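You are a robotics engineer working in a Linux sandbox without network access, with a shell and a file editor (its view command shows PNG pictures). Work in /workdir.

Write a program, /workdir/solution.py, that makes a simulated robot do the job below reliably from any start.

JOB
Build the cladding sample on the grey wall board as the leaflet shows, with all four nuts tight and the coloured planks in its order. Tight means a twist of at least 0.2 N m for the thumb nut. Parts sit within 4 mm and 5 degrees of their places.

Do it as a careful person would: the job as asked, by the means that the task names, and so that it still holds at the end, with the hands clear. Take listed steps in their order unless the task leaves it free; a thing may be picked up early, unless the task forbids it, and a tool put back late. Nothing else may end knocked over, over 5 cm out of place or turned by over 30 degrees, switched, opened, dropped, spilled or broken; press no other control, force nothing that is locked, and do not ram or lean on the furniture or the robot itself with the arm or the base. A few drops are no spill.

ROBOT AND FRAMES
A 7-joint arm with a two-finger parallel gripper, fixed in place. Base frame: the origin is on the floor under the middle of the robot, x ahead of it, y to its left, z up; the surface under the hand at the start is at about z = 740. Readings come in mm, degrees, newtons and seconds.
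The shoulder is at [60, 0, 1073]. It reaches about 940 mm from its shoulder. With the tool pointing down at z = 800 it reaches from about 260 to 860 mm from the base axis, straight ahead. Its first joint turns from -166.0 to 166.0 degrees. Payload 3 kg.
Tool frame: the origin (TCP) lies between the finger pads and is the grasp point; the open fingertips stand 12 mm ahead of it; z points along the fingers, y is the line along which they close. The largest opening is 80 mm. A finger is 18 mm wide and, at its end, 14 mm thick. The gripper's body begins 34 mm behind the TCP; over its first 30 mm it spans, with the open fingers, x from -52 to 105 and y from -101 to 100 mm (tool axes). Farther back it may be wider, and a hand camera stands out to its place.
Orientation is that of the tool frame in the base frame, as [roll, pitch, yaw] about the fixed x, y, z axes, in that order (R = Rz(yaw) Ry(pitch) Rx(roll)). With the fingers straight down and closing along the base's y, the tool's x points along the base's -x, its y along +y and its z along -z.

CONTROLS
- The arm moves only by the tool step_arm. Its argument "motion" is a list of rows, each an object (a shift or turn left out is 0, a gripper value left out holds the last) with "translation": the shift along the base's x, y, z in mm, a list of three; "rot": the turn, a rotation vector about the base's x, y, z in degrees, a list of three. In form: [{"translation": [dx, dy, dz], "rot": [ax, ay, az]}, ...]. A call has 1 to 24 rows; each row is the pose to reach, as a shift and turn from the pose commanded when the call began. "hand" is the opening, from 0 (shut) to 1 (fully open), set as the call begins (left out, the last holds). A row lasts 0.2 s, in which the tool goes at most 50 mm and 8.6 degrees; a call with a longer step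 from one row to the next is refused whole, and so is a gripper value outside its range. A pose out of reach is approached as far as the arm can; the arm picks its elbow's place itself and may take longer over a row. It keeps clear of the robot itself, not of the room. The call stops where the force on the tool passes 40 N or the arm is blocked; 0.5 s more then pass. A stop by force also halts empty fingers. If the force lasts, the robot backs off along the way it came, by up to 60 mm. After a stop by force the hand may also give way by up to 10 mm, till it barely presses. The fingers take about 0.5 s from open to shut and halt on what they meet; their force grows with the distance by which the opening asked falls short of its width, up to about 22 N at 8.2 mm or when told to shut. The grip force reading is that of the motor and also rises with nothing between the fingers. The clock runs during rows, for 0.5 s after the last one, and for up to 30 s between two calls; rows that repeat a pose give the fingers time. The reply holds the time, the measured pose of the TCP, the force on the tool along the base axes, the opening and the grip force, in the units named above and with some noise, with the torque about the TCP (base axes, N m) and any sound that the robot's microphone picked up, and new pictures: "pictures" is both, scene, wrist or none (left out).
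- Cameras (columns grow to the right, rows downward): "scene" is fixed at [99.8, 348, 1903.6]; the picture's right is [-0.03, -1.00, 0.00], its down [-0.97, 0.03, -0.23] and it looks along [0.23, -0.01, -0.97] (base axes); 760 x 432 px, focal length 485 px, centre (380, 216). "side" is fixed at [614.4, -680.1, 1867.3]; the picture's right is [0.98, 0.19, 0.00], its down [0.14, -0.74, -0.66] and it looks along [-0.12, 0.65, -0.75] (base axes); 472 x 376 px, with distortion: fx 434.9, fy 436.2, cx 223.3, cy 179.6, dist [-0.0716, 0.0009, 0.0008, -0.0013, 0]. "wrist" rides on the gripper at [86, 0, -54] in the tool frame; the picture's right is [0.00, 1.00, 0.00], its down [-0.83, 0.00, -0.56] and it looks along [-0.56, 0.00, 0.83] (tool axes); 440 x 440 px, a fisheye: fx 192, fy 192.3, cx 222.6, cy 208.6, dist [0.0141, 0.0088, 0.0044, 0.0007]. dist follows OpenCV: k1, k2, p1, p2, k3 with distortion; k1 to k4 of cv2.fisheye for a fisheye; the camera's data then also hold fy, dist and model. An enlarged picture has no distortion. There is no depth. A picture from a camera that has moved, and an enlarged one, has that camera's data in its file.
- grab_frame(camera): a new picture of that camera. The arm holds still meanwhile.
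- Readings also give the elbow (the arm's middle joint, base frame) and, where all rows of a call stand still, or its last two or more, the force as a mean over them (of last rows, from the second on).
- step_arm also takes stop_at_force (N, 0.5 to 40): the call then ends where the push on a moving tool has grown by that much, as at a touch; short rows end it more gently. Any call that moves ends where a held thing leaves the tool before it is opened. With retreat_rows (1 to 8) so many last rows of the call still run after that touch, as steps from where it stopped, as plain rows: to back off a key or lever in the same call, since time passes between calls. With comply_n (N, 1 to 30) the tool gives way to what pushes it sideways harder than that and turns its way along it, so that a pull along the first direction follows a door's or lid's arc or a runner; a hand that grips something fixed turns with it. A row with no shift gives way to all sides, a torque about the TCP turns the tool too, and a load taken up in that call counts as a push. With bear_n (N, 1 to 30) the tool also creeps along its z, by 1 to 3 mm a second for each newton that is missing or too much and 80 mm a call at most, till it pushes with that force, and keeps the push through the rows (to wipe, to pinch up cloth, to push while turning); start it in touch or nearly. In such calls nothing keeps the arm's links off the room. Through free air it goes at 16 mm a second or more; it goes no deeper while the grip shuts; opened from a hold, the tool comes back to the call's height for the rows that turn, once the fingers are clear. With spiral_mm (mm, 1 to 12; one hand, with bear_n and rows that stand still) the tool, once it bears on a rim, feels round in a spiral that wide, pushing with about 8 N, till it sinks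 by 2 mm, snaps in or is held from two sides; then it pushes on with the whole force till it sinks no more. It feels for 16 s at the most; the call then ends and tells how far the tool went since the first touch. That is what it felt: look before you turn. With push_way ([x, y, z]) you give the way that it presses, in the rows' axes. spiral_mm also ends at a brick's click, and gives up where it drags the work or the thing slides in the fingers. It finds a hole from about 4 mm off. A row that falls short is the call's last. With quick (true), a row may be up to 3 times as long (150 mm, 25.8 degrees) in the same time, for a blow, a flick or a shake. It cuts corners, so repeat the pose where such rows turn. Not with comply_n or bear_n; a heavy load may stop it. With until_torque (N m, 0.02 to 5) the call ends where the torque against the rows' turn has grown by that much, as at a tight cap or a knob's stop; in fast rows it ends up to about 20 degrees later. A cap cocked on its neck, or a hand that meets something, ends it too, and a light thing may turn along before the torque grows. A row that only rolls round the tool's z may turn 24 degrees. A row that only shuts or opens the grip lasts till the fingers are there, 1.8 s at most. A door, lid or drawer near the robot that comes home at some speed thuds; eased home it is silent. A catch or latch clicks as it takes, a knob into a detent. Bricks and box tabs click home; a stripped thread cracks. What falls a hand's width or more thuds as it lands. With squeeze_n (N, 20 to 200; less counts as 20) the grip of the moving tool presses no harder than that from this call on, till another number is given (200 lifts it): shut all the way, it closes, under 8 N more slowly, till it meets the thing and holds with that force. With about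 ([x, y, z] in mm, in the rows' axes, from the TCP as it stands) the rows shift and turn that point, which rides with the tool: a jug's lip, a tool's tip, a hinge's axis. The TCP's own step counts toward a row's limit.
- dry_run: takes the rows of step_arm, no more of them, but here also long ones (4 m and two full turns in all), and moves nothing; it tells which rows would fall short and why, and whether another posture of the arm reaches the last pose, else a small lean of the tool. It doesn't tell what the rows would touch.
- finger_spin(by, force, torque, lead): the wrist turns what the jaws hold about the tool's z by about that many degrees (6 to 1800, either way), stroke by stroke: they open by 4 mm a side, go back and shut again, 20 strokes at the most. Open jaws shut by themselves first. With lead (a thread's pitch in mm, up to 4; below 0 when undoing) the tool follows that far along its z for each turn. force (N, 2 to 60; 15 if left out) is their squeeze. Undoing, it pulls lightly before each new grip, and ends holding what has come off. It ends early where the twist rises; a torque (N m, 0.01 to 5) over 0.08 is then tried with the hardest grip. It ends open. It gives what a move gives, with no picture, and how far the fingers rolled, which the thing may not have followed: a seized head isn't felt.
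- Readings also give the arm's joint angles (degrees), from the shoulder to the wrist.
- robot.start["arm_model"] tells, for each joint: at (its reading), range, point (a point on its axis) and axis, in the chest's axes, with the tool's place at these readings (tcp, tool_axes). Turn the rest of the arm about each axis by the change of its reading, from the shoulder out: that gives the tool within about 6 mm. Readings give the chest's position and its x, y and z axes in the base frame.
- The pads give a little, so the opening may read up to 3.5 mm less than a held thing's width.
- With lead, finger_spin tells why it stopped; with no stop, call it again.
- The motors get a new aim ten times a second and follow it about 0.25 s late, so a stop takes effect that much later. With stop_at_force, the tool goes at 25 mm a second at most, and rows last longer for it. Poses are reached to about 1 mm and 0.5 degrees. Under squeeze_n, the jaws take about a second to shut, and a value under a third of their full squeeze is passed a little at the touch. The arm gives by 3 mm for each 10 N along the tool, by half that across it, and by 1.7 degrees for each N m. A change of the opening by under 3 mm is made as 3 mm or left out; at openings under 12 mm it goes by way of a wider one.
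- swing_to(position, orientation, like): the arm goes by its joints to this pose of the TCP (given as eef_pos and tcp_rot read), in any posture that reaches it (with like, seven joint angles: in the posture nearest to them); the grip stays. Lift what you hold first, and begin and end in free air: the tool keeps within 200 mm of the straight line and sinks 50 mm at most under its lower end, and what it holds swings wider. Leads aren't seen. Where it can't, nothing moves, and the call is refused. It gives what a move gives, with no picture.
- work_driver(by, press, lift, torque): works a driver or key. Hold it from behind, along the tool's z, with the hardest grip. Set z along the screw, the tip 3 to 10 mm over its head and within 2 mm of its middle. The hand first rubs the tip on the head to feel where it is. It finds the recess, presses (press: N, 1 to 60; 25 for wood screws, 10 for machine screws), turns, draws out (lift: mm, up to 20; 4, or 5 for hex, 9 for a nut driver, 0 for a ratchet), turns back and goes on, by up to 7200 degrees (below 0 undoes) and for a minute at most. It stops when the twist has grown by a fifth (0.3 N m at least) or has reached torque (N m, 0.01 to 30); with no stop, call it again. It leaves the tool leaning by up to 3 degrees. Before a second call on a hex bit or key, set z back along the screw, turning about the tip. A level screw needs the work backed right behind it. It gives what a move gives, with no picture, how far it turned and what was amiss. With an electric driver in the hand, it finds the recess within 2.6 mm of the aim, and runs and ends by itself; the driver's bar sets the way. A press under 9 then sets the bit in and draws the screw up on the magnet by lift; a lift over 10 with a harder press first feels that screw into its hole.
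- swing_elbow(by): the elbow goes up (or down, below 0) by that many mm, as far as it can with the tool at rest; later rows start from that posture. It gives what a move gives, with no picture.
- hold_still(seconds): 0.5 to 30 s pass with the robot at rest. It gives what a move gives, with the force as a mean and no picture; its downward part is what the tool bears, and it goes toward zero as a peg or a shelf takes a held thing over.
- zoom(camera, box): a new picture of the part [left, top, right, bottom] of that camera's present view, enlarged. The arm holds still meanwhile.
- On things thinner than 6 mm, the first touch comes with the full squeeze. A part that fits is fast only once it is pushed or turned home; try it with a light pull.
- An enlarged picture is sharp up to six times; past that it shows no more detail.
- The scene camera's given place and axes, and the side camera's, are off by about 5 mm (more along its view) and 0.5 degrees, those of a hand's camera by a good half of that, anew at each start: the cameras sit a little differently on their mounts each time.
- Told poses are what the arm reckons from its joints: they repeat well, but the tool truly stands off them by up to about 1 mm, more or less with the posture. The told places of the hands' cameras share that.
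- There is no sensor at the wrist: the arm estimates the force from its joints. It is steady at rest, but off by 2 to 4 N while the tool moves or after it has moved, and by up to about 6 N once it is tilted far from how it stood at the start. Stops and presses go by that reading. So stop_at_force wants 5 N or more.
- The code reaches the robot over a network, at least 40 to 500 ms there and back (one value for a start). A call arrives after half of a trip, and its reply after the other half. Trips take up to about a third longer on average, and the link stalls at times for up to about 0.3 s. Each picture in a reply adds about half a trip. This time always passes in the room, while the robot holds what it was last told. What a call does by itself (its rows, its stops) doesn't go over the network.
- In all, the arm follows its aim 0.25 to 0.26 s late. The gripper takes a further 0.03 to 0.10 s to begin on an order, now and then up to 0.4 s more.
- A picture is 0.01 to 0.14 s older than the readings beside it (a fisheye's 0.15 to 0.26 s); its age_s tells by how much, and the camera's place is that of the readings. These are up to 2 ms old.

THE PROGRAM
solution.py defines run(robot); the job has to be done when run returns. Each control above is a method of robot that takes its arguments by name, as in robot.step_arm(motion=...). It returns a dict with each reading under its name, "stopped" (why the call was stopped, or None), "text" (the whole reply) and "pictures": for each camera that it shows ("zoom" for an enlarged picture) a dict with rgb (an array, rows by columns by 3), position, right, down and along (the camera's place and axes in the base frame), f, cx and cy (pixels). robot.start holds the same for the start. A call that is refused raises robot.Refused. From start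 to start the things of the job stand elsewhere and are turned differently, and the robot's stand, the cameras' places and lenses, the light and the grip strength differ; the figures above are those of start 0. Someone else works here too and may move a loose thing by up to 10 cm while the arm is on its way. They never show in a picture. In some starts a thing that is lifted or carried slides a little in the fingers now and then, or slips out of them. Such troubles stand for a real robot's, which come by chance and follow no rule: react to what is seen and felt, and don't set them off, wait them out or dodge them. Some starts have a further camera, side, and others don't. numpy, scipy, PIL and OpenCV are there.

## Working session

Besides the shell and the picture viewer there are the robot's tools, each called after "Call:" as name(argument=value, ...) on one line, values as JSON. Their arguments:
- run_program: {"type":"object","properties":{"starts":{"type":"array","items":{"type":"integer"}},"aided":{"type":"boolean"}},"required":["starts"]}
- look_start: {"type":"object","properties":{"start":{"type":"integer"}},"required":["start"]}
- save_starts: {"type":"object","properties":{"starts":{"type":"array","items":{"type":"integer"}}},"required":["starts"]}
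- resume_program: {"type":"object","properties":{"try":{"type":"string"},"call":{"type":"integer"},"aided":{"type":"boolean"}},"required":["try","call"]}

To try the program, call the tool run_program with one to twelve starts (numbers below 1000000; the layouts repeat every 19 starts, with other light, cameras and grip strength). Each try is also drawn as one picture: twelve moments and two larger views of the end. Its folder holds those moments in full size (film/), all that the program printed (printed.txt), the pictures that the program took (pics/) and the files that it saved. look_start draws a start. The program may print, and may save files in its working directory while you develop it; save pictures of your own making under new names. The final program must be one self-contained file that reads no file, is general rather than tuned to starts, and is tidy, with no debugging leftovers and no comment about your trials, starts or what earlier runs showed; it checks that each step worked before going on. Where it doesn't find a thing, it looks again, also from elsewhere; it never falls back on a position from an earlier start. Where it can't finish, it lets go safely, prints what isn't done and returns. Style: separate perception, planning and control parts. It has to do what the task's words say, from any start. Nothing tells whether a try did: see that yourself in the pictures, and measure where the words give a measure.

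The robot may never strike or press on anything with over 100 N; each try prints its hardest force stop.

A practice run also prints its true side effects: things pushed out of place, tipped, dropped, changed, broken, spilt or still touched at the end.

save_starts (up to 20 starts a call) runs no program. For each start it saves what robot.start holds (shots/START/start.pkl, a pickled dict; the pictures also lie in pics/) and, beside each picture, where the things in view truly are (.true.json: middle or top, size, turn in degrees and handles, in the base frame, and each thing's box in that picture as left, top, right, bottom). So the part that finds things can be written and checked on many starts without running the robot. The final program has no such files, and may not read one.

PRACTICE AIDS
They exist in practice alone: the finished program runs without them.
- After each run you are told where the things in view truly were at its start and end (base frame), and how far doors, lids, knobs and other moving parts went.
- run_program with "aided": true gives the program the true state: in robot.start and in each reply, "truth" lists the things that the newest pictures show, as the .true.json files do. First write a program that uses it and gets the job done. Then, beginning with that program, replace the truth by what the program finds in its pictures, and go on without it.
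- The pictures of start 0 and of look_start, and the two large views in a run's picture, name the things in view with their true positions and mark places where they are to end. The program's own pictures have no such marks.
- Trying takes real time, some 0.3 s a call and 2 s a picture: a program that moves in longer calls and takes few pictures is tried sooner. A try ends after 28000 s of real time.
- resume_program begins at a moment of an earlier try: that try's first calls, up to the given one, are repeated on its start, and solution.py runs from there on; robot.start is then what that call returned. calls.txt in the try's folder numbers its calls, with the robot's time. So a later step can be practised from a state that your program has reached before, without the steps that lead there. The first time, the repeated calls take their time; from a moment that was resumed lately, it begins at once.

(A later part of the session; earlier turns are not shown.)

```bash
cd /workdir; cat src/28_bench.py src/30_paths.py src/35_moves.py src/38_seats.py
```

```text
# ======================================================================================
# Perception: what is known about the bench
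# ======================================================================================


@dataclass
class Bench:
    """The table and what is on it. The poses of fitted parts are in the board's frame."""

    table: Table
    board: np.ndarray = None
    leaflet: np.ndarray = None
    loose: list = field(default_factory=list)
    fitted: list = field(default_factory=list)

    @property
    def hub(self):
        """A point over the table with room all round, where the arm is at ease."""
        return SHOULDER + 450.0 * direction(bearing(self.table.pose[:3, 3] - SHOULDER))

    def footprints(self):
        foot = self.leaflet @ inverse(LEAFLET_LEAN) @ shift(y=50.0)
        return [Table(self.board, BOARD.blocks[0, [1, 3]]), Table(foot, np.array([210.0, 50.0]))]

    def assembly(self):
        return Group([(np.eye(4), BOARD)] + [(part.pose, part.kind.shape) for part in self.fitted])

    def fitted_solids(self):
        return [(self.board @ part.pose, part.kind.shape.hull) for part in self.fitted]

    def screens(self):
        """What hides the table from view."""
        fixed = [(self.board, BOARD.blocks), (self.leaflet, LEAFLET.hull)]
        return [solid for solid in fixed if solid[0] is not None] + self.fitted_solids()

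    def obstacles(self, without=()):
        """All that is in the hand's way. The tops of table and board count as a little lower
        than they are, for the fingers must come close to them."""
        x, y = self.table.half
        walls = {(-1, 0): (-x - 200, -x + 8, -y - 900, y), (1, 0): (x - 8, x + 200, -y - 900, y),
                 (0, 1): (-x - 900, x + 900, y - 8, y + 200)}
        room = [(-x, x, -y, y, -200, -3)] + [(*walls[side], -200, 1200) for side in self.table.walls]
        placed = [(self.table.pose, np.array(room, float))]
        if self.board is not None:
            placed.append((self.board, np.vstack([BOARD.hull[0] - (0, 0, 0, 0, 0, 3), BOARD.hull[1:]])))
        if self.leaflet is not None:
            placed.append((self.leaflet, LEAFLET.hull + (-6, 6, 0, 6, 0, 3)))
        return Boxes(placed + self.fitted_solids()
                     + [part.solid for part in self.loose if part not in without])

    def of_kind(self, kind):
        return [part for part in self.loose if part.kind is kind]

    def unfitted(self, kind):
        return kind.count - sum(part.kind is kind for part in self.fitted)

    def missing(self):
        return [kind for kind in KIT if len(self.of_kind(kind)) < self.unfitted(kind)]

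    def take_in(self, view):
        """Brings the loose parts up to date with a whole wrist picture."""
        overhead = Overhead(view, self.screens())
        self.loose = [part for part in self.loose if not _shows_gone(overhead, part)]
        seen = find_parts(overhead, self.table, [kind for kind in KIT if self.unfitted(kind)])
        for part in seen:
            rivals = [other for other in self.loose if part.overlaps(other)]
            if all(_outranks(overhead, part, rival) for rival in rivals):
                self.loose = [other for other in self.loose if other not in rivals] + [part]
        for kind in KIT:
            ranked = sorted(self.of_kind(kind), key=lambda part: -part.match - 0.2 * (part in seen))
            self.loose = [part for part in self.loose if part not in ranked[self.unfitted(kind):]]


def _body_points(part):
    stencil = upright_stencil(part.kind)
    return transform(part.pose @ inverse(stencil.rest), stencil.inside)


def _shows_gone(overhead, part):
    return overhead.is_near(part.middle) and overhead.share('table', _body_points(part)) > 0.45


def _outranks(overhead, part, rival):
    """Whether a new sighting is to replace an older one at the same place."""
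    if overhead.share('table', _body_points(rival)) > overhead.share('table', _body_points(part)) + 0.08:
        return True
    return part.match * part.detail ** 0.5 > 0.85 * rival.match * rival.detail ** 0.5


# ======================================================================================
# Planning: reach, clearance and routes
# ======================================================================================

SHOULDER = np.array([60.0, 0.0, 1073.0])
UPPER_ARM, FOREARM, FOREARM_KINK, WRIST_OFFSET, HAND_LENGTH = 326.6, 392.8, 12.1, 88.0, 207.0
TWIST_MIDDLE = 45.0
TURN_PER_ROW = 8.0
HIGHEST = 1080.0
ROOMY = 12.0


def _dot(first, second):
    return (first * second).sum(1, keepdims=True)


def _across(vectors, axes):
    return unit(vectors - _dot(vectors, axes) * axes)


def strain(poses):
    """For each tool pose, how near it takes the arm, with its elbow up, to a limit: 0 is easy,
    and above 1 is out of bounds. A nearly straight wrist cannot lean the tool sideways."""
    poses = np.reshape(poses, (-1, 4, 4))
    fingers, camera = poses[:, :3, 2], poses[:, :3, 0]
    flange = poses[:, :3, 3] - HAND_LENGTH * fingers - SHOULDER
    wrist = flange
    for _ in range(4):
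        span = np.linalg.norm(wrist, axis=1, keepdims=True)
        ahead, above = unit(wrist), _across(UP[None], unit(wrist))
        cosine = (span ** 2 + FOREARM ** 2 - UPPER_ARM ** 2) / (2 * span * FOREARM)
        forearm_dip = np.degrees(np.arccos(np.clip(cosine, -1, 1))) + FOREARM_KINK
        tool_dip = np.degrees(np.arctan2(-_dot(fingers, above), _dot(fingers, ahead)))
        dip = np.radians(np.minimum(forearm_dip, tool_dip - 20.0))
        inward = -_across(np.cos(dip) * ahead - np.sin(dip) * above, fingers)
        wrist = flange + WRIST_OFFSET * inward
    bend = tool_dip - forearm_dip
    lean = np.degrees(np.arcsin(np.abs(_dot(fingers, np.cross(ahead, above)))))
    twist = np.degrees(np.arctan2(_dot(np.cross(camera, inward), fingers), _dot(inward, camera)))
    radius = np.linalg.norm(poses[:, :2, 3] - SHOULDER[:2], axis=1, keepdims=True)
    wound = np.maximum(np.abs(wrap(twist - TWIST_MIDDLE)), np.abs(twist_of(poses) - TWIST_MIDDLE)[:, None])
    return np.max([0.0 * span, (span - 675.0) / 39.0, (300.0 - radius) / 55.0, -bend / 20.0,
                   (lean - 3.0) / (1.3 * np.maximum(bend, 0.0) + 5.0), (wound - 115.0) / 38.0], axis=0)[:, 0]


def twist_of(pose):
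    """How far the hand is turned from looking straight away from the robot."""
    return wrap(tool_yaw(pose) - bearing(pose[..., :3, 3] - SHOULDER), TWIST_MIDDLE)


def between(start, end, step):
    """Poses on a straight line, turning the way round that the wrist's range allows."""
    yaws = [bearing(pose[:3, 3] - SHOULDER) + twist_of(pose) for pose in (start, end)]
    leans = [turn('z', -yaw) @ pose for yaw, pose in zip(yaws, (start, end))]
    lean = rotation_between(*leans)
    angle = np.hypot(yaws[1] - yaws[0], np.linalg.norm(lean))
    count = int(max(1, np.ceil(distance(start, end) / step), np.ceil(angle / TURN_PER_ROW)))
    poses = []
    for part in np.arange(1, count + 1) / count:
        yaw = yaws[0] + part * (yaws[1] - yaws[0])
        axes = turn('z', yaw) @ nudge([0, 0, 0, *(part * lean)]) @ leans[0]
        poses.append(moved_to(axes, start[:3, 3] + part * (end[:3, 3] - start[:3, 3])))
    return poses


def nearest_on_path(path, pose):
    """The pose on the path that comes nearest to the given one."""
    options = []
    for start, end in zip(path, path[1:]):
        leg = np.r_[end[:3, 3] - start[:3, 3], rotation_between(start, end)]
        gone = np.r_[pose[:3, 3] - start[:3, 3], rotation_between(start, pose)]
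        part = np.clip(gone @ leg / max(leg @ leg, 1e-9), 0.0, 1.0)
        axes = nudge([0, 0, 0, *(part * leg[3:])]) @ start
        options.append((np.linalg.norm(gone - part * leg),
                        moved_to(axes, start[:3, 3] + part * leg[:3])))
    return min(options, key=lambda option: option[0])[1]



def raised(pose, height):
    return shift(z=height) @ pose


@dataclass
class Hand:
    """The hand at some opening, with the part that it holds (posed in the tool frame)."""

    opening: float
    held: Part = None

    def boxes(self, poses):
        blocks = np.vstack([HAND_BODY, finger_blocks(self.opening)])
        placed = [(pose, blocks) for pose in poses]
        if self.held:
            placed += [(pose @ self.held.pose, self.held.kind.shape.hull) for pose in poses]
        return Boxes(placed)

    def gap(self, poses, obstacles):
        return self.boxes(poses).gap(obstacles, ROOMY)


def clear_above(pose, hand, obstacles, least):
    """The lowest pose, at least so far above the given one, that has room all round."""
    poses = [raised(pose, least + more) for more in range(0, 61, 10)]
    return max(poses, key=lambda option: min(hand.gap([option], obstacles), ROOMY - 2.0))


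def _drawn_toward(pose, hub, most):
    offset = (hub - pose[:3, 3]) * (1, 1, 0)
    return shift(*unit(offset) * min(most, np.linalg.norm(offset))) @ pose


def _eased(pose, height, hub, pull):
    """The pose at this height, drawn toward the hub, and upright if drawn at all."""
    position = _drawn_toward(raised(pose, height - pose[2, 3]), hub, pull)[:3, 3]
    return tool_pose(position, tool_yaw(pose)) if pull else moved_to(pose, position)


def plan_route(start, goal, hand, obstacles, hub):
    """The corners of a low way between two tool poses that keeps clear, or None."""
    needed = min(hand.gap([start, goal], obstacles), ROOMY) - 1.0
    allowed = max(1.0, strain([start, goal]).max() + 0.05)
    pulls = itertools.product((0, 130, 260, 600), repeat=2)
    detours = sorted(itertools.product((0, 15, 30, 50, 80, 120, 170, 230), pulls),
                     key=lambda detour: detour[0] + 0.15 * sum(detour[1]))
    routes = [[start, goal]]
    for rise, (out, back) in detours:
        height = min(max(start[2, 3], goal[2, 3]) + rise, HIGHEST + 10.0)
        stops = (start, 0), (start, out), (goal, back), (goal, 0)
        routes.append([start] + [_eased(pose, height, hub, pull) for pose, pull in stops] + [goal])
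    for corners in routes:
        poses = [pose for a, b in zip(corners, corners[1:]) for pose in between(a, b, 22.0)]
        if strain(poses).max() <= allowed and hand.gap(poses, obstacles) >= needed:
            return [b for a, b in zip(corners, corners[1:])
                    if distance(a, b) + angle_between(a, b) > 0.01] or [goal]
    return None


def vantage(pose, hand, obstacles, hub):
    """The pose itself, or the nearest toward the hub that the hand can take at ease."""
    poses = [_drawn_toward(pose, hub, pull) for pull in range(0, 700, 20)]
    return next((option for option, load in zip(poses, strain(poses))
                 if load < 0.7 and hand.gap([option], obstacles) >= ROOMY), poses[-1])


# ======================================================================================
# Planning: how to take hold of a part, and where to take it
# ======================================================================================

TILTS = {0: 0.0, 12: 0.6, -12: 0.9, 24: 2.0, -23: 2.4, 33: 3.0, -32: 3.6, 42: 4.5}
PRESS_TILTS = (0, 12, 22, 30, 37)
TIGHTEST = 1.5
NUT_OPENING = 32.0

# A grip's tool pose is in the base frame; the play is the room beside each open finger.
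Grip = namedtuple('Grip', 'tool width play cost')
# A move takes a part to a target pose: a seat on the board, or (seat None) a spot on the table.
Move = namedtuple('Move', 'part grip target seat cost')
# A drag bears on a part with the shut fingers, in the grip's tool pose, and slides it along.
Drag = namedtuple('Drag', 'part grip slide cost')


def grips_on(part):
    """Grips with a level closing line, none reaching below the part, regardless of its neighbours."""
    floor = transform(part.pose, part.kind.shape.corners)[:, 2].min()
    tips = block_corners(finger_blocks(0.0)[0])
    grips = []
    for point, closing, width, cost in part.kind.pinches:
        line = part.pose[:3, :3] @ direction(closing)
        for side, tilt in itertools.product((-90.0, 90.0), TILTS) if abs(line[2]) < 0.3 else ():
            tool = tool_pose(transform(part.pose, point), bearing(line) + side, tilt) @ shift(z=-5.0)
            tool = raised(tool, max(0.0, floor + 2.0 - transform(tool, tips)[:, 2].min()))
            grips.append(Grip(tool, width, None, cost + TILTS[tilt]))
    loads = strain([grip.tool for grip in grips]) if grips else []
    return [grip._replace(cost=grip.cost + 2.0 * load ** 2)
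            for grip, load in zip(grips, loads) if load <= 1.0]


def pin_pinch(bracket, tool):
    """The tool, turned as it is, with its fingertips astride the bracket's pin."""
    tool = moved_to(tool, transform(bracket, BRACKET_PIN) + 5.0 * UP) @ shift(z=-8.0)
    lowest = transform(tool, block_corners(finger_blocks(0.0)[0]))[:, 2].min()
    return raised(tool, transform(bracket, BRACKET_PIN)[2] + 2.0 - lowest)


def way_down(tool):
    return [raised(tool, height) for height in (0.0, 12.0, 28.0, 48.0, 70.0)]


def room_for(tool, width, obstacles, widest=6.0):
    """The best play for the open fingers at this pose, and what its tightness costs."""
    gap = Hand(width + 2 * widest).gap(way_down(tool), obstacles)
    play = float(np.clip((widest + gap) / 2, TIGHTEST, widest))
    if play < widest:
        narrower = Hand(width + 2 * play).gap(way_down(tool), obstacles)
        play, gap = (play, narrower) if narrower > gap + 0.1 else (widest, gap)
    room = min(gap, play)
    return play, (0.4 * max(0.0, 4.5 - room) ** 2 if room >= TIGHTEST else np.inf)


def free_grips(part, obstacles):
    """The grips for which the part's surroundings leave room, the best first."""
    grips, itself = [], Boxes([part.solid])
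    for grip in grips_on(part):
        play, cost = room_for(grip.tool, grip.width, obstacles)
        if cost < np.inf and Boxes([(grip.tool, HAND_BODY)]).gap(itself) > 2.0:
            grips.append(grip._replace(play=play, cost=grip.cost + cost))
    return sorted(grips, key=lambda grip: grip.cost)


def turns_of(kind, pose):
    return [pose @ turn('z', 360.0 * i / kind.turns) for i in range(kind.turns)]


def travel_cost(start, goal):
    return (distance(start, goal) + 2.0 * abs(twist_of(start) - twist_of(goal))) / 600.0


def plan_direct(bench, part, seats, obstacles, tool_now=None):
    """The best move that takes the part to one of the seats in one grip, or None."""
    options = []
    for grip, seat in itertools.product(free_grips(part, obstacles), seats):
        for target in turns_of(part.kind, bench.board @ seat):
            tool = target @ inverse(part.pose) @ grip.tool
            if part.kind is not NUTS or tool[2, 2] < -0.999:
                cost = grip.cost + 0.5 * abs(twist_of(tool)) / 180.0
                cost += 0.0 if tool_now is None else travel_cost(tool_now, grip.tool)
                options.append((Move(part, grip, target, seat, cost), tool))
    loads = strain([tool for _, tool in options]) if options else []
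    ranked = sorted(((move.cost + 3.0 * load ** 2, move, tool)
                     for (move, tool), load in zip(options, loads) if load <= 0.9), key=lambda o: o[0])
    best = Move(part, None, None, None, np.inf)
    for cost, move, tool in ranked:
        if cost >= best.cost:
            break
        cost += room_for(tool, move.grip.width, obstacles, 4.5)[1]
        best = move._replace(cost=cost) if cost < best.cost else best
    return best if best.grip else None


def spots_for(bench, part, grips, obstacles, good=lambda target: True):
    """The best move that sets the part down upright on a free and good spot, or None."""
    shape, table = part.kind.shape, bench.table
    points = transform(table.pose, grid(table.half.max(), 30.0))
    radii = np.linalg.norm((points - SHOULDER)[:, :2], axis=1)
    points = points[table.holds(points, 45.0) & (radii > 330.0) & (radii < 770.0)]
    yaws = bearing(part.pose[:3, 0]) + np.arange(0.0, 360.0, 20.0)
    targets = np.array([flat(*point, yaw) for point in points for yaw in yaws])
    efforts = (np.linalg.norm(targets[:, :3, 3] - part.pose[:3, 3], axis=1) / 150.0
               + np.tile(np.abs(wrap(yaws - yaws[0])), len(points)) / 120.0)
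    tools = np.array([targets @ (inverse(part.pose) @ grip.tool) for grip in grips[:6]])
    loads = strain(tools).reshape(len(tools), -1) if len(tools) else np.zeros((0, len(targets)))
    costs = efforts + 3.0 * loads ** 2 + np.array([grip.cost for grip in grips[:6]])[:, None]
    costs[loads > 0.9] = np.inf
    refused, tests = set(), 0
    for index in np.argsort(costs, axis=None)[:4000]:
        which, spot = np.unravel_index(index, costs.shape)
        if costs[which, spot] == np.inf or tests > 40:
            break
        if spot in refused:
            continue
        grip, target = grips[which], targets[spot]
        if (not table.holds(transform(target, shape.corners), 20.0).all()
                or Boxes([(raised(target, 30.0), shape.hull - (0, 0, 0, 0, 30, 0))]).gap(obstacles) < 2.9
                or Boxes([(raised(target, 8.0), shape.hull + (-24, 24, -24, 24, 0, 0))]).gap(obstacles) < 0):
            refused.add(spot)
        elif room_for(tools[which, spot], grip.width, obstacles, 4.5)[1] < 1.0:
            tests += 1
            if good(target):
                return Move(part, grip, target, None, costs[which, spot])
            refused.add(spot)
    return None


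def plan_regrip(bench, part, seats):
    """A move to a spot on the table from where the part can go straight to a seat."""
    obstacles = bench.obstacles(without=[part])

    def good(target):
        move = plan_direct(bench, Part(part.kind, target), seats, obstacles)
        return move is not None and move.cost < 5.0

    return spots_for(bench, part, free_grips(part, obstacles), obstacles, good)


def presses_on(part, obstacles):
    """Poses, as grips of no width, in which the shut fingertips bear on the part; the best first.
    Each comes with the point that it bears on."""
    tips = np.vstack([block_corners(block) for block in finger_blocks(0.0)[[0, 4]]])
    away, options = bearing(part.middle - SHOULDER), []
    for tilt, aside, roll in itertools.product(PRESS_TILTS, (0, -25, 25), range(0, 360, 30)):
        axes = turn('z', away + aside) @ turn('y', 180.0 - tilt) @ turn('z', roll - aside)
        corners = transform(axes, tips)
        lowest = corners[corners[:, 2] < corners[:, 2].min() + 1.0].mean(0)
        for point in transform(part.pose, np.reshape(part.kind.presses, (-1, 3))):
            cost = tilt / 30.0 + abs(axes[2, 1]) * 3.0 + np.linalg.norm(point - part.middle) / 60.0
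            options.append((Grip(moved_to(axes, point - lowest), 0.0, 0.0, cost), point))
    loads = strain([press.tool for press, _ in options]) if options else []
    options = [(press._replace(cost=press.cost + 3.0 * load ** 2), point)
               for (press, point), load in zip(options, loads) if load <= 1.0]
    hand, itself = Hand(0.0), Boxes([part.solid])
    clear = ((press, point) for press, point in sorted(options, key=lambda option: option[0].cost)
             if hand.gap(way_down(raised(press.tool, 5.0)), itself) > 4.0
             and hand.gap(way_down(press.tool), obstacles) > 5.0)
    return list(itertools.islice(clear, 25))


def along(pose, slide):
    return [shift(*part * slide) @ pose for part in np.linspace(0.0, 1.0, 9)]


def stays_upright(part, point, slide):
    """Whether the part slides rather than tips over when it is dragged by this point."""
    centre = point + (point[2] - TABLE_Z) * (0.7 * unit(slide) - UP) + 3.0 * UP
    return blocks_hold(part.kind.shape.hull - (-3, 3, -3, 3, 0, 0),
                       transform(inverse(part.pose), [centre]))[0]


def plan_drag(bench, part, obstacles):
    """The best drag that takes the part to where it can be gripped, or None."""
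    presses, shape = presses_on(part, obstacles), part.kind.shape
    needed = min(Boxes([(raised(part.pose, 5.0), shape.hull)]).gap(obstacles), 8.0) - 0.5
    best = Drag(part, None, None, np.inf)
    for length, heading in itertools.product((35, 60, 90, 125, 170), range(0, 360, 15)) if presses else ():
        slide = length * direction(heading)
        swept = [(raised(pose, 5.0), shape.hull) for pose in along(part.pose, slide)]
        moved = Part(part.kind, shift(*slide) @ part.pose)
        effort = length / 70.0
        if (effort >= best.cost or Boxes(swept).gap(obstacles) < needed
                or not bench.table.holds(transform(moved.pose, shape.corners), 10.0).all()):
            continue
        grips = free_grips(moved, obstacles)
        for press, point in presses if grips else ():
            cost, tools = effort + grips[0].cost + press.cost, along(press.tool, slide)
            if cost >= best.cost:
                break
            if (stays_upright(part, point, slide) and strain(tools).max() <= 1.0
                    and Hand(0.0).gap(tools + way_down(tools[-1]), obstacles) > 5.0):
                best = Drag(part, press, slide, cost)
    return best if best.grip else None


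def spaces_wanted(bench, part):
    """The spaces that the ways of getting at the part would take up if it had no neighbours."""
    fixed = bench.obstacles(without=bench.loose)
    for grip in free_grips(part, fixed)[:8]:
        yield Hand(grip.width + 2 * grip.play).boxes(way_down(grip.tool))
    drag = plan_drag(bench, part, fixed)
    if drag:
        tools = along(drag.grip.tool, drag.slide)
        held = Part(part.kind, inverse(tools[0]) @ part.pose)
        yield Hand(FULL_OPENING, held).boxes(way_down(tools[0]) + tools + way_down(tools[-1]))


def plan_clearing(bench, part):
    """A move that takes away a neighbour which keeps the hand from the part."""
    for space in spaces_wanted(bench, part):
        for other in bench.loose:
            if other is part or space.gap(Boxes([other.solid])) > 8.0:
                continue
            obstacles = bench.obstacles(without=[other])
            move = spots_for(bench, other, free_grips(other, obstacles), obstacles,
                             lambda target: space.gap(Boxes([(target, other.kind.shape.hull)])) > 12.0)
            move = move or plan_drag(bench, other, obstacles)
            if move:
                return move
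    return None


def plan_move(bench, kind, seats, tool_now):
    """The next move or drag toward getting a part of this kind onto one of the seats, or None."""
    parts = sorted(bench.of_kind(kind), key=lambda part: np.linalg.norm(part.middle - bench.hub))
    around = {part: bench.obstacles(without=[part]) for part in parts}
    direct = [plan_direct(bench, part, seats, around[part], tool_now) for part in parts]
    best = min(filter(None, direct), key=lambda move: move.cost, default=None)
    if best and best.cost < 7.0:
        return best
    regrips = (plan_regrip(bench, part, seats) for part in parts)
    drags = (plan_drag(bench, part, around[part]) for part in parts)
    clearings = (plan_clearing(bench, part) for part in parts)
    return next(filter(None, itertools.chain(regrips, [best], drags, clearings)), None)


def plan_strokes(axis, obstacles):
    """The yaws, from first to last, between which the hand can best turn a nut clockwise."""
    yaws = bearing(axis - SHOULDER) + np.arange(160.0, -71.0, -10.0)
    tools = [tool_pose(axis, yaw) for yaw in yaws]
    free = [load <= 0.9 and Hand(NUT_OPENING).gap([tool], obstacles) > 2.0
            for tool, load in zip(tools, strain(tools))]
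    runs, count = ndimage.label(free)
    if not count:
        return None
    longest = yaws[runs == 1 + np.argmax(np.bincount(runs)[1:])]
    spare = max(0.0, longest[0] - longest[-1] - 180.0) / 2
    return longest[0] - spare, longest[-1] + spare


# ======================================================================================
# Planning: where the parts belong
# ======================================================================================

NUT_SEAT_Z = 14.0


def _spanning(first, second, height):
    """The pose midway between two points, with its x running from the first to the second."""
    return flat(*((first + second) / 2)[:2], height, bearing(second - first))


def _fitted_points(bench, kind, point):
    return [transform(part.pose, point) for part in bench.fitted if part.kind is kind]


def all_seats(bench, kind, order):
    """The seats for a kind of part in the board's frame, true to the parts that carry it."""
    if kind is PADS:
        return [flat(i * STUD_X, j * 89.0, 0.0, 90.0 - j * 90.0) for i, j in CORNERS]
    if kind is BRACKETS:
        return [flat(i * STUD_X, j * 75.5, 10.0, 90.0 - j * 90.0) for i, j in CORNERS]
    if kind is NUTS:
        return [shift(i * STUD_X, j * STUD_Y, STUD_HEIGHT) for i, j in CORNERS]
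    if kind is SLABS:
        return [np.eye(4)]
    if kind is RAILS:
        pins = sorted(_fitted_points(bench, BRACKETS, BRACKET_PIN), key=lambda pin: pin[0])
        return [_spanning(*(pin for pin in pins if side * pin[1] > 0), 50.0) for side in (-1, 1)]
    rails = sorted(_fitted_points(bench, RAILS, (0.0, 0.0, 0.0)), key=lambda middle: middle[1])
    return [shift(x=PLANK_PLACES[order.index(kind)]) @ _spanning(*rails, 60.0)]


def open_seats(bench, kind, order):
    return [seat for seat in all_seats(bench, kind, order)
            if not any(part.kind is kind and distance(part.pose, seat) < 25.0 for part in bench.fitted)]
```

```bash
cd /workdir; cat src/40_arm.py src/50_survey.py
```

```text
# ======================================================================================
# Control: the arm, the gripper and the cameras
# ======================================================================================

ROWS_PER_CALL = 24
LEAST_SQUEEZE = 2.0


class Setback(Exception):
    """A step went wrong in a way that a fresh look and another try may mend."""


class Mislaid(Setback):
    """A part has come to lie somewhere near the given pose, in whatever way."""

    def __init__(self, message, part):
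        super().__init__(message)
        self.part = part


class Arm:
    """Moves the tool, keeps the latest readings, and takes calibrated pictures. Its poses are
    those of the fingers, which stand off the told tool frame by the calibrated offset. The
    part that it holds, if any, is posed in the tool frame."""

    def __init__(self, robot):
        self.robot = robot
        self.offset = np.eye(4)
        self._read(robot.start)
        self.aim = self.pose
        self.held = None
        picture = robot.grab_frame(camera='wrist')['pictures']['wrist']
        self.lens = Lens(picture)
        self.mount = inverse(self.pose) @ told_camera(picture)

    def _read(self, reply):
        self.reply = reply
        told = shift(*reply['eef_pos'])
        told[:3, :3] = Rotation.from_euler('xyz', reply['tcp_rot'], degrees=True).as_matrix()
        self.pose = told @ self.offset
        self.width, self.squeeze = reply['gripper_width'], reply['gripper_force']
        return reply['stopped']

    def correct_camera(self, correction):
        self.mount = self.mount @ correction

    def correct_fingers(self, offset):
        self.offset, self.pose, self.aim = (p @ offset for p in (self.offset, self.pose, self.aim))
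        self.mount = inverse(offset) @ self.mount

    @property
    def hand(self):
        return Hand(self.width, self.held)

    def follow(self, poses, opening=None, **options):
        """Goes through the poses, one per row. Gives the reason if it was stopped."""
        if opening is not None:
            options['hand'] = float(np.clip(opening / FULL_OPENING, 0.0, 1.0))
        back = inverse(self.offset)
        for first in range(0, len(poses), ROWS_PER_CALL):
            chunk, width = poses[first:first + ROWS_PER_CALL], self.width
            rows = [{'translation': (pose @ back - self.aim @ back)[:3, 3].tolist(),
                     'rot': rotation_between(self.aim, pose).tolist()} for pose in chunk]
            stopped = self._read(self.robot.step_arm(motion=rows, **options))
            if stopped and "row's line" in stopped:
                self.aim = nearest_on_path([self.aim] + chunk, self.pose)
            else:
                self.aim = self.pose if stopped or 'bear_n' in options else chunk[-1]
            if self.held and (self.width < 0.4 * width or self.squeeze < LEAST_SQUEEZE):
                part, self.held = Part(self.held.kind, self.pose @ self.held.pose), None
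                raise Mislaid(f'the {part.kind.name} slipped out of the fingers', part)
            if stopped:
                return stopped
        return None

    def move(self, target, step=40.0, **options):
        """A straight move, with at most step mm per row."""
        return self.follow(between(self.aim, target, step), **options)

    def travel(self, corners, step=40.0, **options):
        """Goes through free air, pausing at each corner."""
        poses = [pose for start, end in zip([self.aim] + corners, corners)
                 for pose in between(start, end, step) + [end]]
        stopped = self.follow(poses, **options)
        self.trim(1.0 if distance(self.pose, self.aim) + angle_between(self.pose, self.aim) > 3.0 else 0.3)
        return stopped

    def trim(self, part=1.0):
        """Makes later moves allow for this part of what the tool stands off its aim by."""
        error = part * np.r_[(self.pose - self.aim)[:3, 3], rotation_between(self.aim, self.pose)]
        self.aim = moved_to(nudge(error) @ self.aim, self.aim[:3, 3] + error[:3])

    def settle(self, target):
        """Works off the last tenths of a mm by which the fingers stand to one side of the target."""
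        across = target[:3, 1]
        for _ in range(5):
            error = (self.pose - target)[:3, 3] @ across
            if abs(error) < 0.2:
                return
            self.follow([shift(*-0.5 * error * across) @ self.aim])

    def search_hole(self):
        """Bears down and feels round in a small spiral until the tool sinks."""
        self.follow([self.aim] * 3, bear_n=9.0, spiral_mm=2.5, push_way=[0.0, 0.0, -1.0])

    def feel(self, target, force, step=5.0):
        """A slow straight move that ends at a touch. As the force is only estimated, a touch
        counts when a second push gets no farther. Gives whether there was one."""
        for _ in range(6):
            before = self.pose
            if not self.move(target, step, stop_at_force=force):
                return False
            if distance(before, self.pose) < 1.5:
                break
        return True

    def set_opening(self, opening):
        self.held = None
        self.follow([self.aim] * 3, opening)

    def look(self, points=None, border=8.0):
        """A wrist picture: the whole of it, or enlarged so that it just shows the points."""
        box = None if points is None else self._box_around(points, border)
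        if box is None:
            picture = self.robot.grab_frame(camera='wrist')['pictures']['wrist']
        else:
            picture = self.robot.zoom(camera='wrist', box=box)['pictures']['zoom']
        hand = np.vstack([PALM, finger_blocks(self.width) + (-1.5, 1.5, -0.5, 0.5, 0, 0.5)])
        return View(picture, self.pose @ self.mount, [(self.pose, hand)], self.pose)

    def _box_around(self, points, border):
        """The part of the picture to enlarge, or None if that would show no more detail."""
        pixels = self.lens.pixels(transform(inverse(self.pose @ self.mount), points))
        pixels = np.clip(pixels, 0, self.lens.size)
        low, high = pixels.min(0) - border, pixels.max(0) + border
        size = max((high - low).max(), 100.0)
        if size > 0.6 * self.lens.size[0]:
            return None
        corner = np.clip((low + high - size) / 2, 0, self.lens.size - size)
        return [float(value) for value in np.floor([*corner, *(corner + size)])]


# ======================================================================================
# Control: getting about, and looking the bench over
# ======================================================================================

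# Twist of the hand, its height, and how far the camera stands back from the board's middle.
CALIBRATION_STANCES = [(-90, 960, 30), (-45, 900, 60), (0, 980, 60), (0, 880, 90), (45, 900, 60),
                       (90, 960, 30), (160, 950, -60)]
# Spots over the table (see Table.spot), and the hand's turn from looking toward the back.
LOOKOUTS = [(-0.56, -0.25, 0), (0.56, -0.25, 0), (0.0, -0.45, 0), (0.5, 0.2, -45), (-0.5, 0.2, 45),
            (-0.6, -0.6, 60), (0.6, -0.6, -60), (0.0, -0.2, 180)]
LEAST_SUPPORT = 0.42
NEAR_LEVEL = (4.0, 4.0, 0.5, 0.0, 0.0, 1.0)


class Unfinished(Exception):
    """The job cannot go on."""


class Scout:
    """Takes the hand about without touching anything, and keeps the bench's model up to date."""

    def __init__(self, arm):
        self.arm = arm
        self.bench = None

    def go(self, target, opening=None):
        """Goes round all that is known to be in the way. An empty hand takes the given opening."""
        arm, bench = self.arm, self.bench
        opening = None if arm.held else opening
        hand = Hand(max(arm.width, opening or 0.0), arm.held)
        corners = plan_route(arm.aim, target, hand, bench.obstacles(), bench.hub)
        if corners is None:
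            raise Setback('there is no clear way for the hand')
        stopped = arm.travel(corners, 30.0 if arm.held else 42.0, opening=opening)
        if stopped or distance(arm.pose, target) > 6.0 or angle_between(arm.pose, target) > 3.0:
            raise Setback(f'the hand did not get there ({stopped or "out of reach"})')

    def go_near(self, pose, opening=FULL_OPENING):
        hand = Hand(opening, self.arm.held)
        self.go(vantage(pose, hand, self.bench.obstacles(), self.bench.hub), opening)

    def lookout(self, x, y, turned):
        table = self.bench.table
        self.go_near(tool_pose(table.spot(x, y, 300.0), bearing(table.pose[:3, 1]) + turned))
        return self.arm.look()

    def open_up(self):
        """Finds the table, the board and the leaflet, calibrates the hand's camera, and finds
        the parts. Gives the order of the planks."""
        views = [self._face_table()]
        self._find_board_and_leaflet(views)
        correction = self._calibrate()
        for view in views:
            view.camera = view.camera @ correction
        order = self._read_leaflet()
        self._measure_table(views)
        for view in views:
            self.bench.take_in(view)
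        self.search(LOOKOUTS[2:])
        return order

    def search(self, lookouts=LOOKOUTS, kinds=KIT):
        """Looks from one place after another until no part of these kinds is missing."""
        for spot in lookouts:
            if set(kinds) & set(self.bench.missing()):
                self.bench.take_in(self.lookout(*spot))

    def _face_table(self):
        """Brings the hand high over the table's middle, shifting it before turning it, as a
        wall may be near. Gives the picture from there."""
        arm = self.arm
        arm.travel([raised(arm.aim, HIGHEST - arm.aim[2, 3])], opening=FULL_OPENING)
        views = [arm.look()]
        for _ in range(3):
            table = find_table(views)
            if table is None:
                raise Unfinished('the table is not in view')
            self.bench = Bench(table)
            hub = tool_pose((*self.bench.hub[:2], HIGHEST), bearing(self.bench.hub - SHOULDER))
            if distance(arm.aim, hub) < 60.0 and angle_between(arm.aim, hub) < 10.0:
                break
            arm.travel([moved_to(arm.aim, hub[:3, 3]), hub])
            views.append(arm.look())
        return views[-1]

    def _find_board_and_leaflet(self, views):
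        """Looks beyond the table's edges too, as large things may hide where it goes on."""
        bench = self.bench
        for spot in LOOKOUTS[2:] + LOOKOUTS[:2]:
            region = Table(bench.table.pose, bench.table.half + 400.0)
            if bench.board is None:
                boards = find_parts(Overhead(views[-1]), region, [WALL_BOARD])
                bench.board = self._facing_robot(boards[0].pose) if boards else None
            if bench.leaflet is None:
                bench.leaflet = find_leaflet(Overhead(views[-1], bench.screens(), radius=600.0), region)
            if bench.board is not None and bench.leaflet is not None:
                bench.table = find_table(views, bench.footprints())
                return
            views.append(self.lookout(*spot))
            bench.table = find_table(views) or bench.table
        raise Unfinished('the board or the leaflet was not found')

    def _measure_table(self, views):
        """Looks at both ends of the table, and again farther out if it proves longer."""
        bench = self.bench
        for _ in range(3):
            views += [self.lookout(*spot) for spot in LOOKOUTS[:2]]
            before, bench.table = bench.table, find_table(views, bench.footprints())
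            if bench.table.half[0] < before.half[0] + 80.0:
                break
        bench.table.walls = [(0, 1)] + [(side, 0) for side in (-1, 1)
                                        if not is_open_side(views, bench.table, side)]

    def _facing_robot(self, board):
        """The board is the same either way round; its x is taken to run to the robot's right."""
        rightward = board[:3, 0] @ self.bench.table.pose[:3, 0] > 0
        return board if rightward else board @ turn('z', 180.0)

    def _calibrate(self):
        arm, bench = self.arm, self.bench
        for _ in range(3):
            middle = bench.board[:3, 3]
            away, views = bearing(middle - SHOULDER), []
            for twist, height, back in CALIBRATION_STANCES:
                spot = middle + (86.0 - back) * direction(away + twist) - 30.0 * direction(away)
                self.go_near(tool_pose((*spot[:2], height), away + twist))
                views.append(arm.look(transform(bench.board, BOARD.corners)))
            correction, board = calibrate_camera(views, bench.board)
            if min(fit_pose([view], BOARD, board, (0, 0, 0, 0, 0, 0.01)).support for view in views) > 0.55:
                break
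            self.relocate_board()
        else:
            raise Unfinished("the hand's camera could not be calibrated")
        bench.board = board
        arm.correct_camera(correction)
        for back in (130.0, 80.0, 180.0):
            spot = middle - back * direction(away)
            self.go_near(tool_pose((*spot[:2], TABLE_Z + 110.0), away), 40.0)
            fit = locate_fingers(arm.look(transform(arm.pose, FingerMarks(arm.width).points)), arm.width)
            if fit.support > 0.75:
                arm.correct_fingers(fit.pose)
                break
        return correction

    def _read_leaflet(self):
        bench = self.bench
        for back, aside in ((230.0, 0.0), (190.0, 100.0), (260.0, -60.0)):
            foot = bench.leaflet @ inverse(LEAFLET_LEAN)
            self.go_near(foot @ tool_pose((aside, -back + 70.0, 230.0), 90.0, -12.0))
            sheet = block_corners((-230, 230, -10, 200, 0, 0))
            view = self.arm.look(transform(bench.leaflet, sheet))
            aligned = align_leaflet(view, bench.leaflet)
            slip = (inverse(bench.leaflet) @ aligned)[0, 3]
            fit = fit_pose([view], LEAFLET, bench.leaflet @ shift(x=slip), slack=3.0)
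            order = read_order(view, align_leaflet(view, fit.pose))
            if order:
                bench.leaflet = fit.pose
                return order
        raise Unfinished('the order of the planks could not be read from the leaflet')

    def relocate_board(self):
        """Finds the board again, with all that is on it, after it has been moved."""
        bench, assembly = self.bench, self.bench.assembly()
        for spot in LOOKOUTS[2:]:
            view = self.lookout(*spot)
            guess = locate_near(view, assembly, bench.board, 120.0, 30.0)
            fit = fit_pose([view], assembly, locate_near(view, assembly, guess, 20.0, 6.0), slack=3.0)
            if fit.support > 0.6:
                bench.board = fit.pose
                return
        raise Unfinished('the board was lost from view')

    def look_round(self, point):
        """Whole and enlarged pictures of what lies about this point, from several sides."""
        arm, pairs = self.arm, []
        away = bearing(point - SHOULDER)
        for twist in sorted((-70.0, 10.0, 90.0, 150.0), key=lambda angle: abs(angle - twist_of(arm.aim))):
            spot = point + 10.0 * direction(away + twist)
            self.go_near(tool_pose((*spot[:2], TABLE_Z + 190.0), away + twist))
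            pairs.append((arm.look(), arm.look(point + block_corners((-90, 90, -90, 90, 0, 40)))))
        return pairs

    def inspect(self, part):
        """Looks closely at a loose part under the hand, and at its neighbours. Gives the part
        as it now lies, or None if it is not there."""
        arm, bench = self.arm, self.bench
        bench.take_in(arm.look())
        near = [other for other in bench.of_kind(part.kind) if np.linalg.norm(other.middle - part.middle) < 25.0]
        if not near:
            return None
        part = near[0]
        view = arm.look(transform(part.pose, part.kind.shape.corners), border=14.0)
        screens = bench.screens() + [other.solid for other in bench.loose if other is not part]
        fit = refine(view, part.kind, part.pose, 6.0, screens)
        if fit.support < LEAST_SUPPORT:
            bench.loose.remove(part)
            return None
        part.pose, part.detail = fit.pose, view.scale(part.middle)
        return part

    def sight_board(self, view, screens):
        """The board's pose as this view shows it, with the error that the arm has here; or None."""
        bench, assembly = self.bench, self.bench.assembly()
        fit = fit_pose([view], assembly, bench.board, NEAR_LEVEL, screens=screens)
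        if fit.support < 0.6:
            guess = locate_near(view, assembly, bench.board, 16.0, 5.0, screens)
            other = fit_pose([view], assembly, guess, NEAR_LEVEL, screens=screens, slack=2.5)
            fit = other if other.support > fit.support + 0.05 else fit
        if fit.support < LEAST_SUPPORT:
            return None
        bench.board = raised(fit.pose, TABLE_Z + BOARD_THICKNESS - fit.pose[2, 3])
        return fit.pose

    def look_at_seat(self, kind, seat):
        """A close view of a seat on the board, and of the part in the hand."""
        arm = self.arm
        corners = kind.shape.corners
        around = transform(self.bench.board @ seat, np.vstack([corners, grid(45.0, 45.0)]))
        held = transform(arm.pose @ arm.held.pose, corners) if arm.held else around
        return arm.look(np.vstack([around, held]))

    def measure_on_board(self, parts, freedom):
        """Fits of the parts (posed in the board's frame, the first one under the hand) to a close
        view, given in the board's frame."""
        bench = self.bench
        view = self.look_at_seat(parts[0].kind, parts[0].pose)
        solids = {part: (bench.board @ part.pose, part.kind.shape.hull) for part in parts + bench.fitted}
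        board = self.sight_board(view, [solids[part] for part in parts if part not in bench.fitted])
        if board is None:
            raise Setback('the board is not where it was')
        fits = [fit_pose([view], part.kind.shape, board @ part.pose, freedom, board, slack=2.5,
                         screens=[solid for other, solid in solids.items() if other is not part])
                for part in parts]
        return [fit._replace(pose=inverse(board) @ fit.pose) for fit in fits]
```

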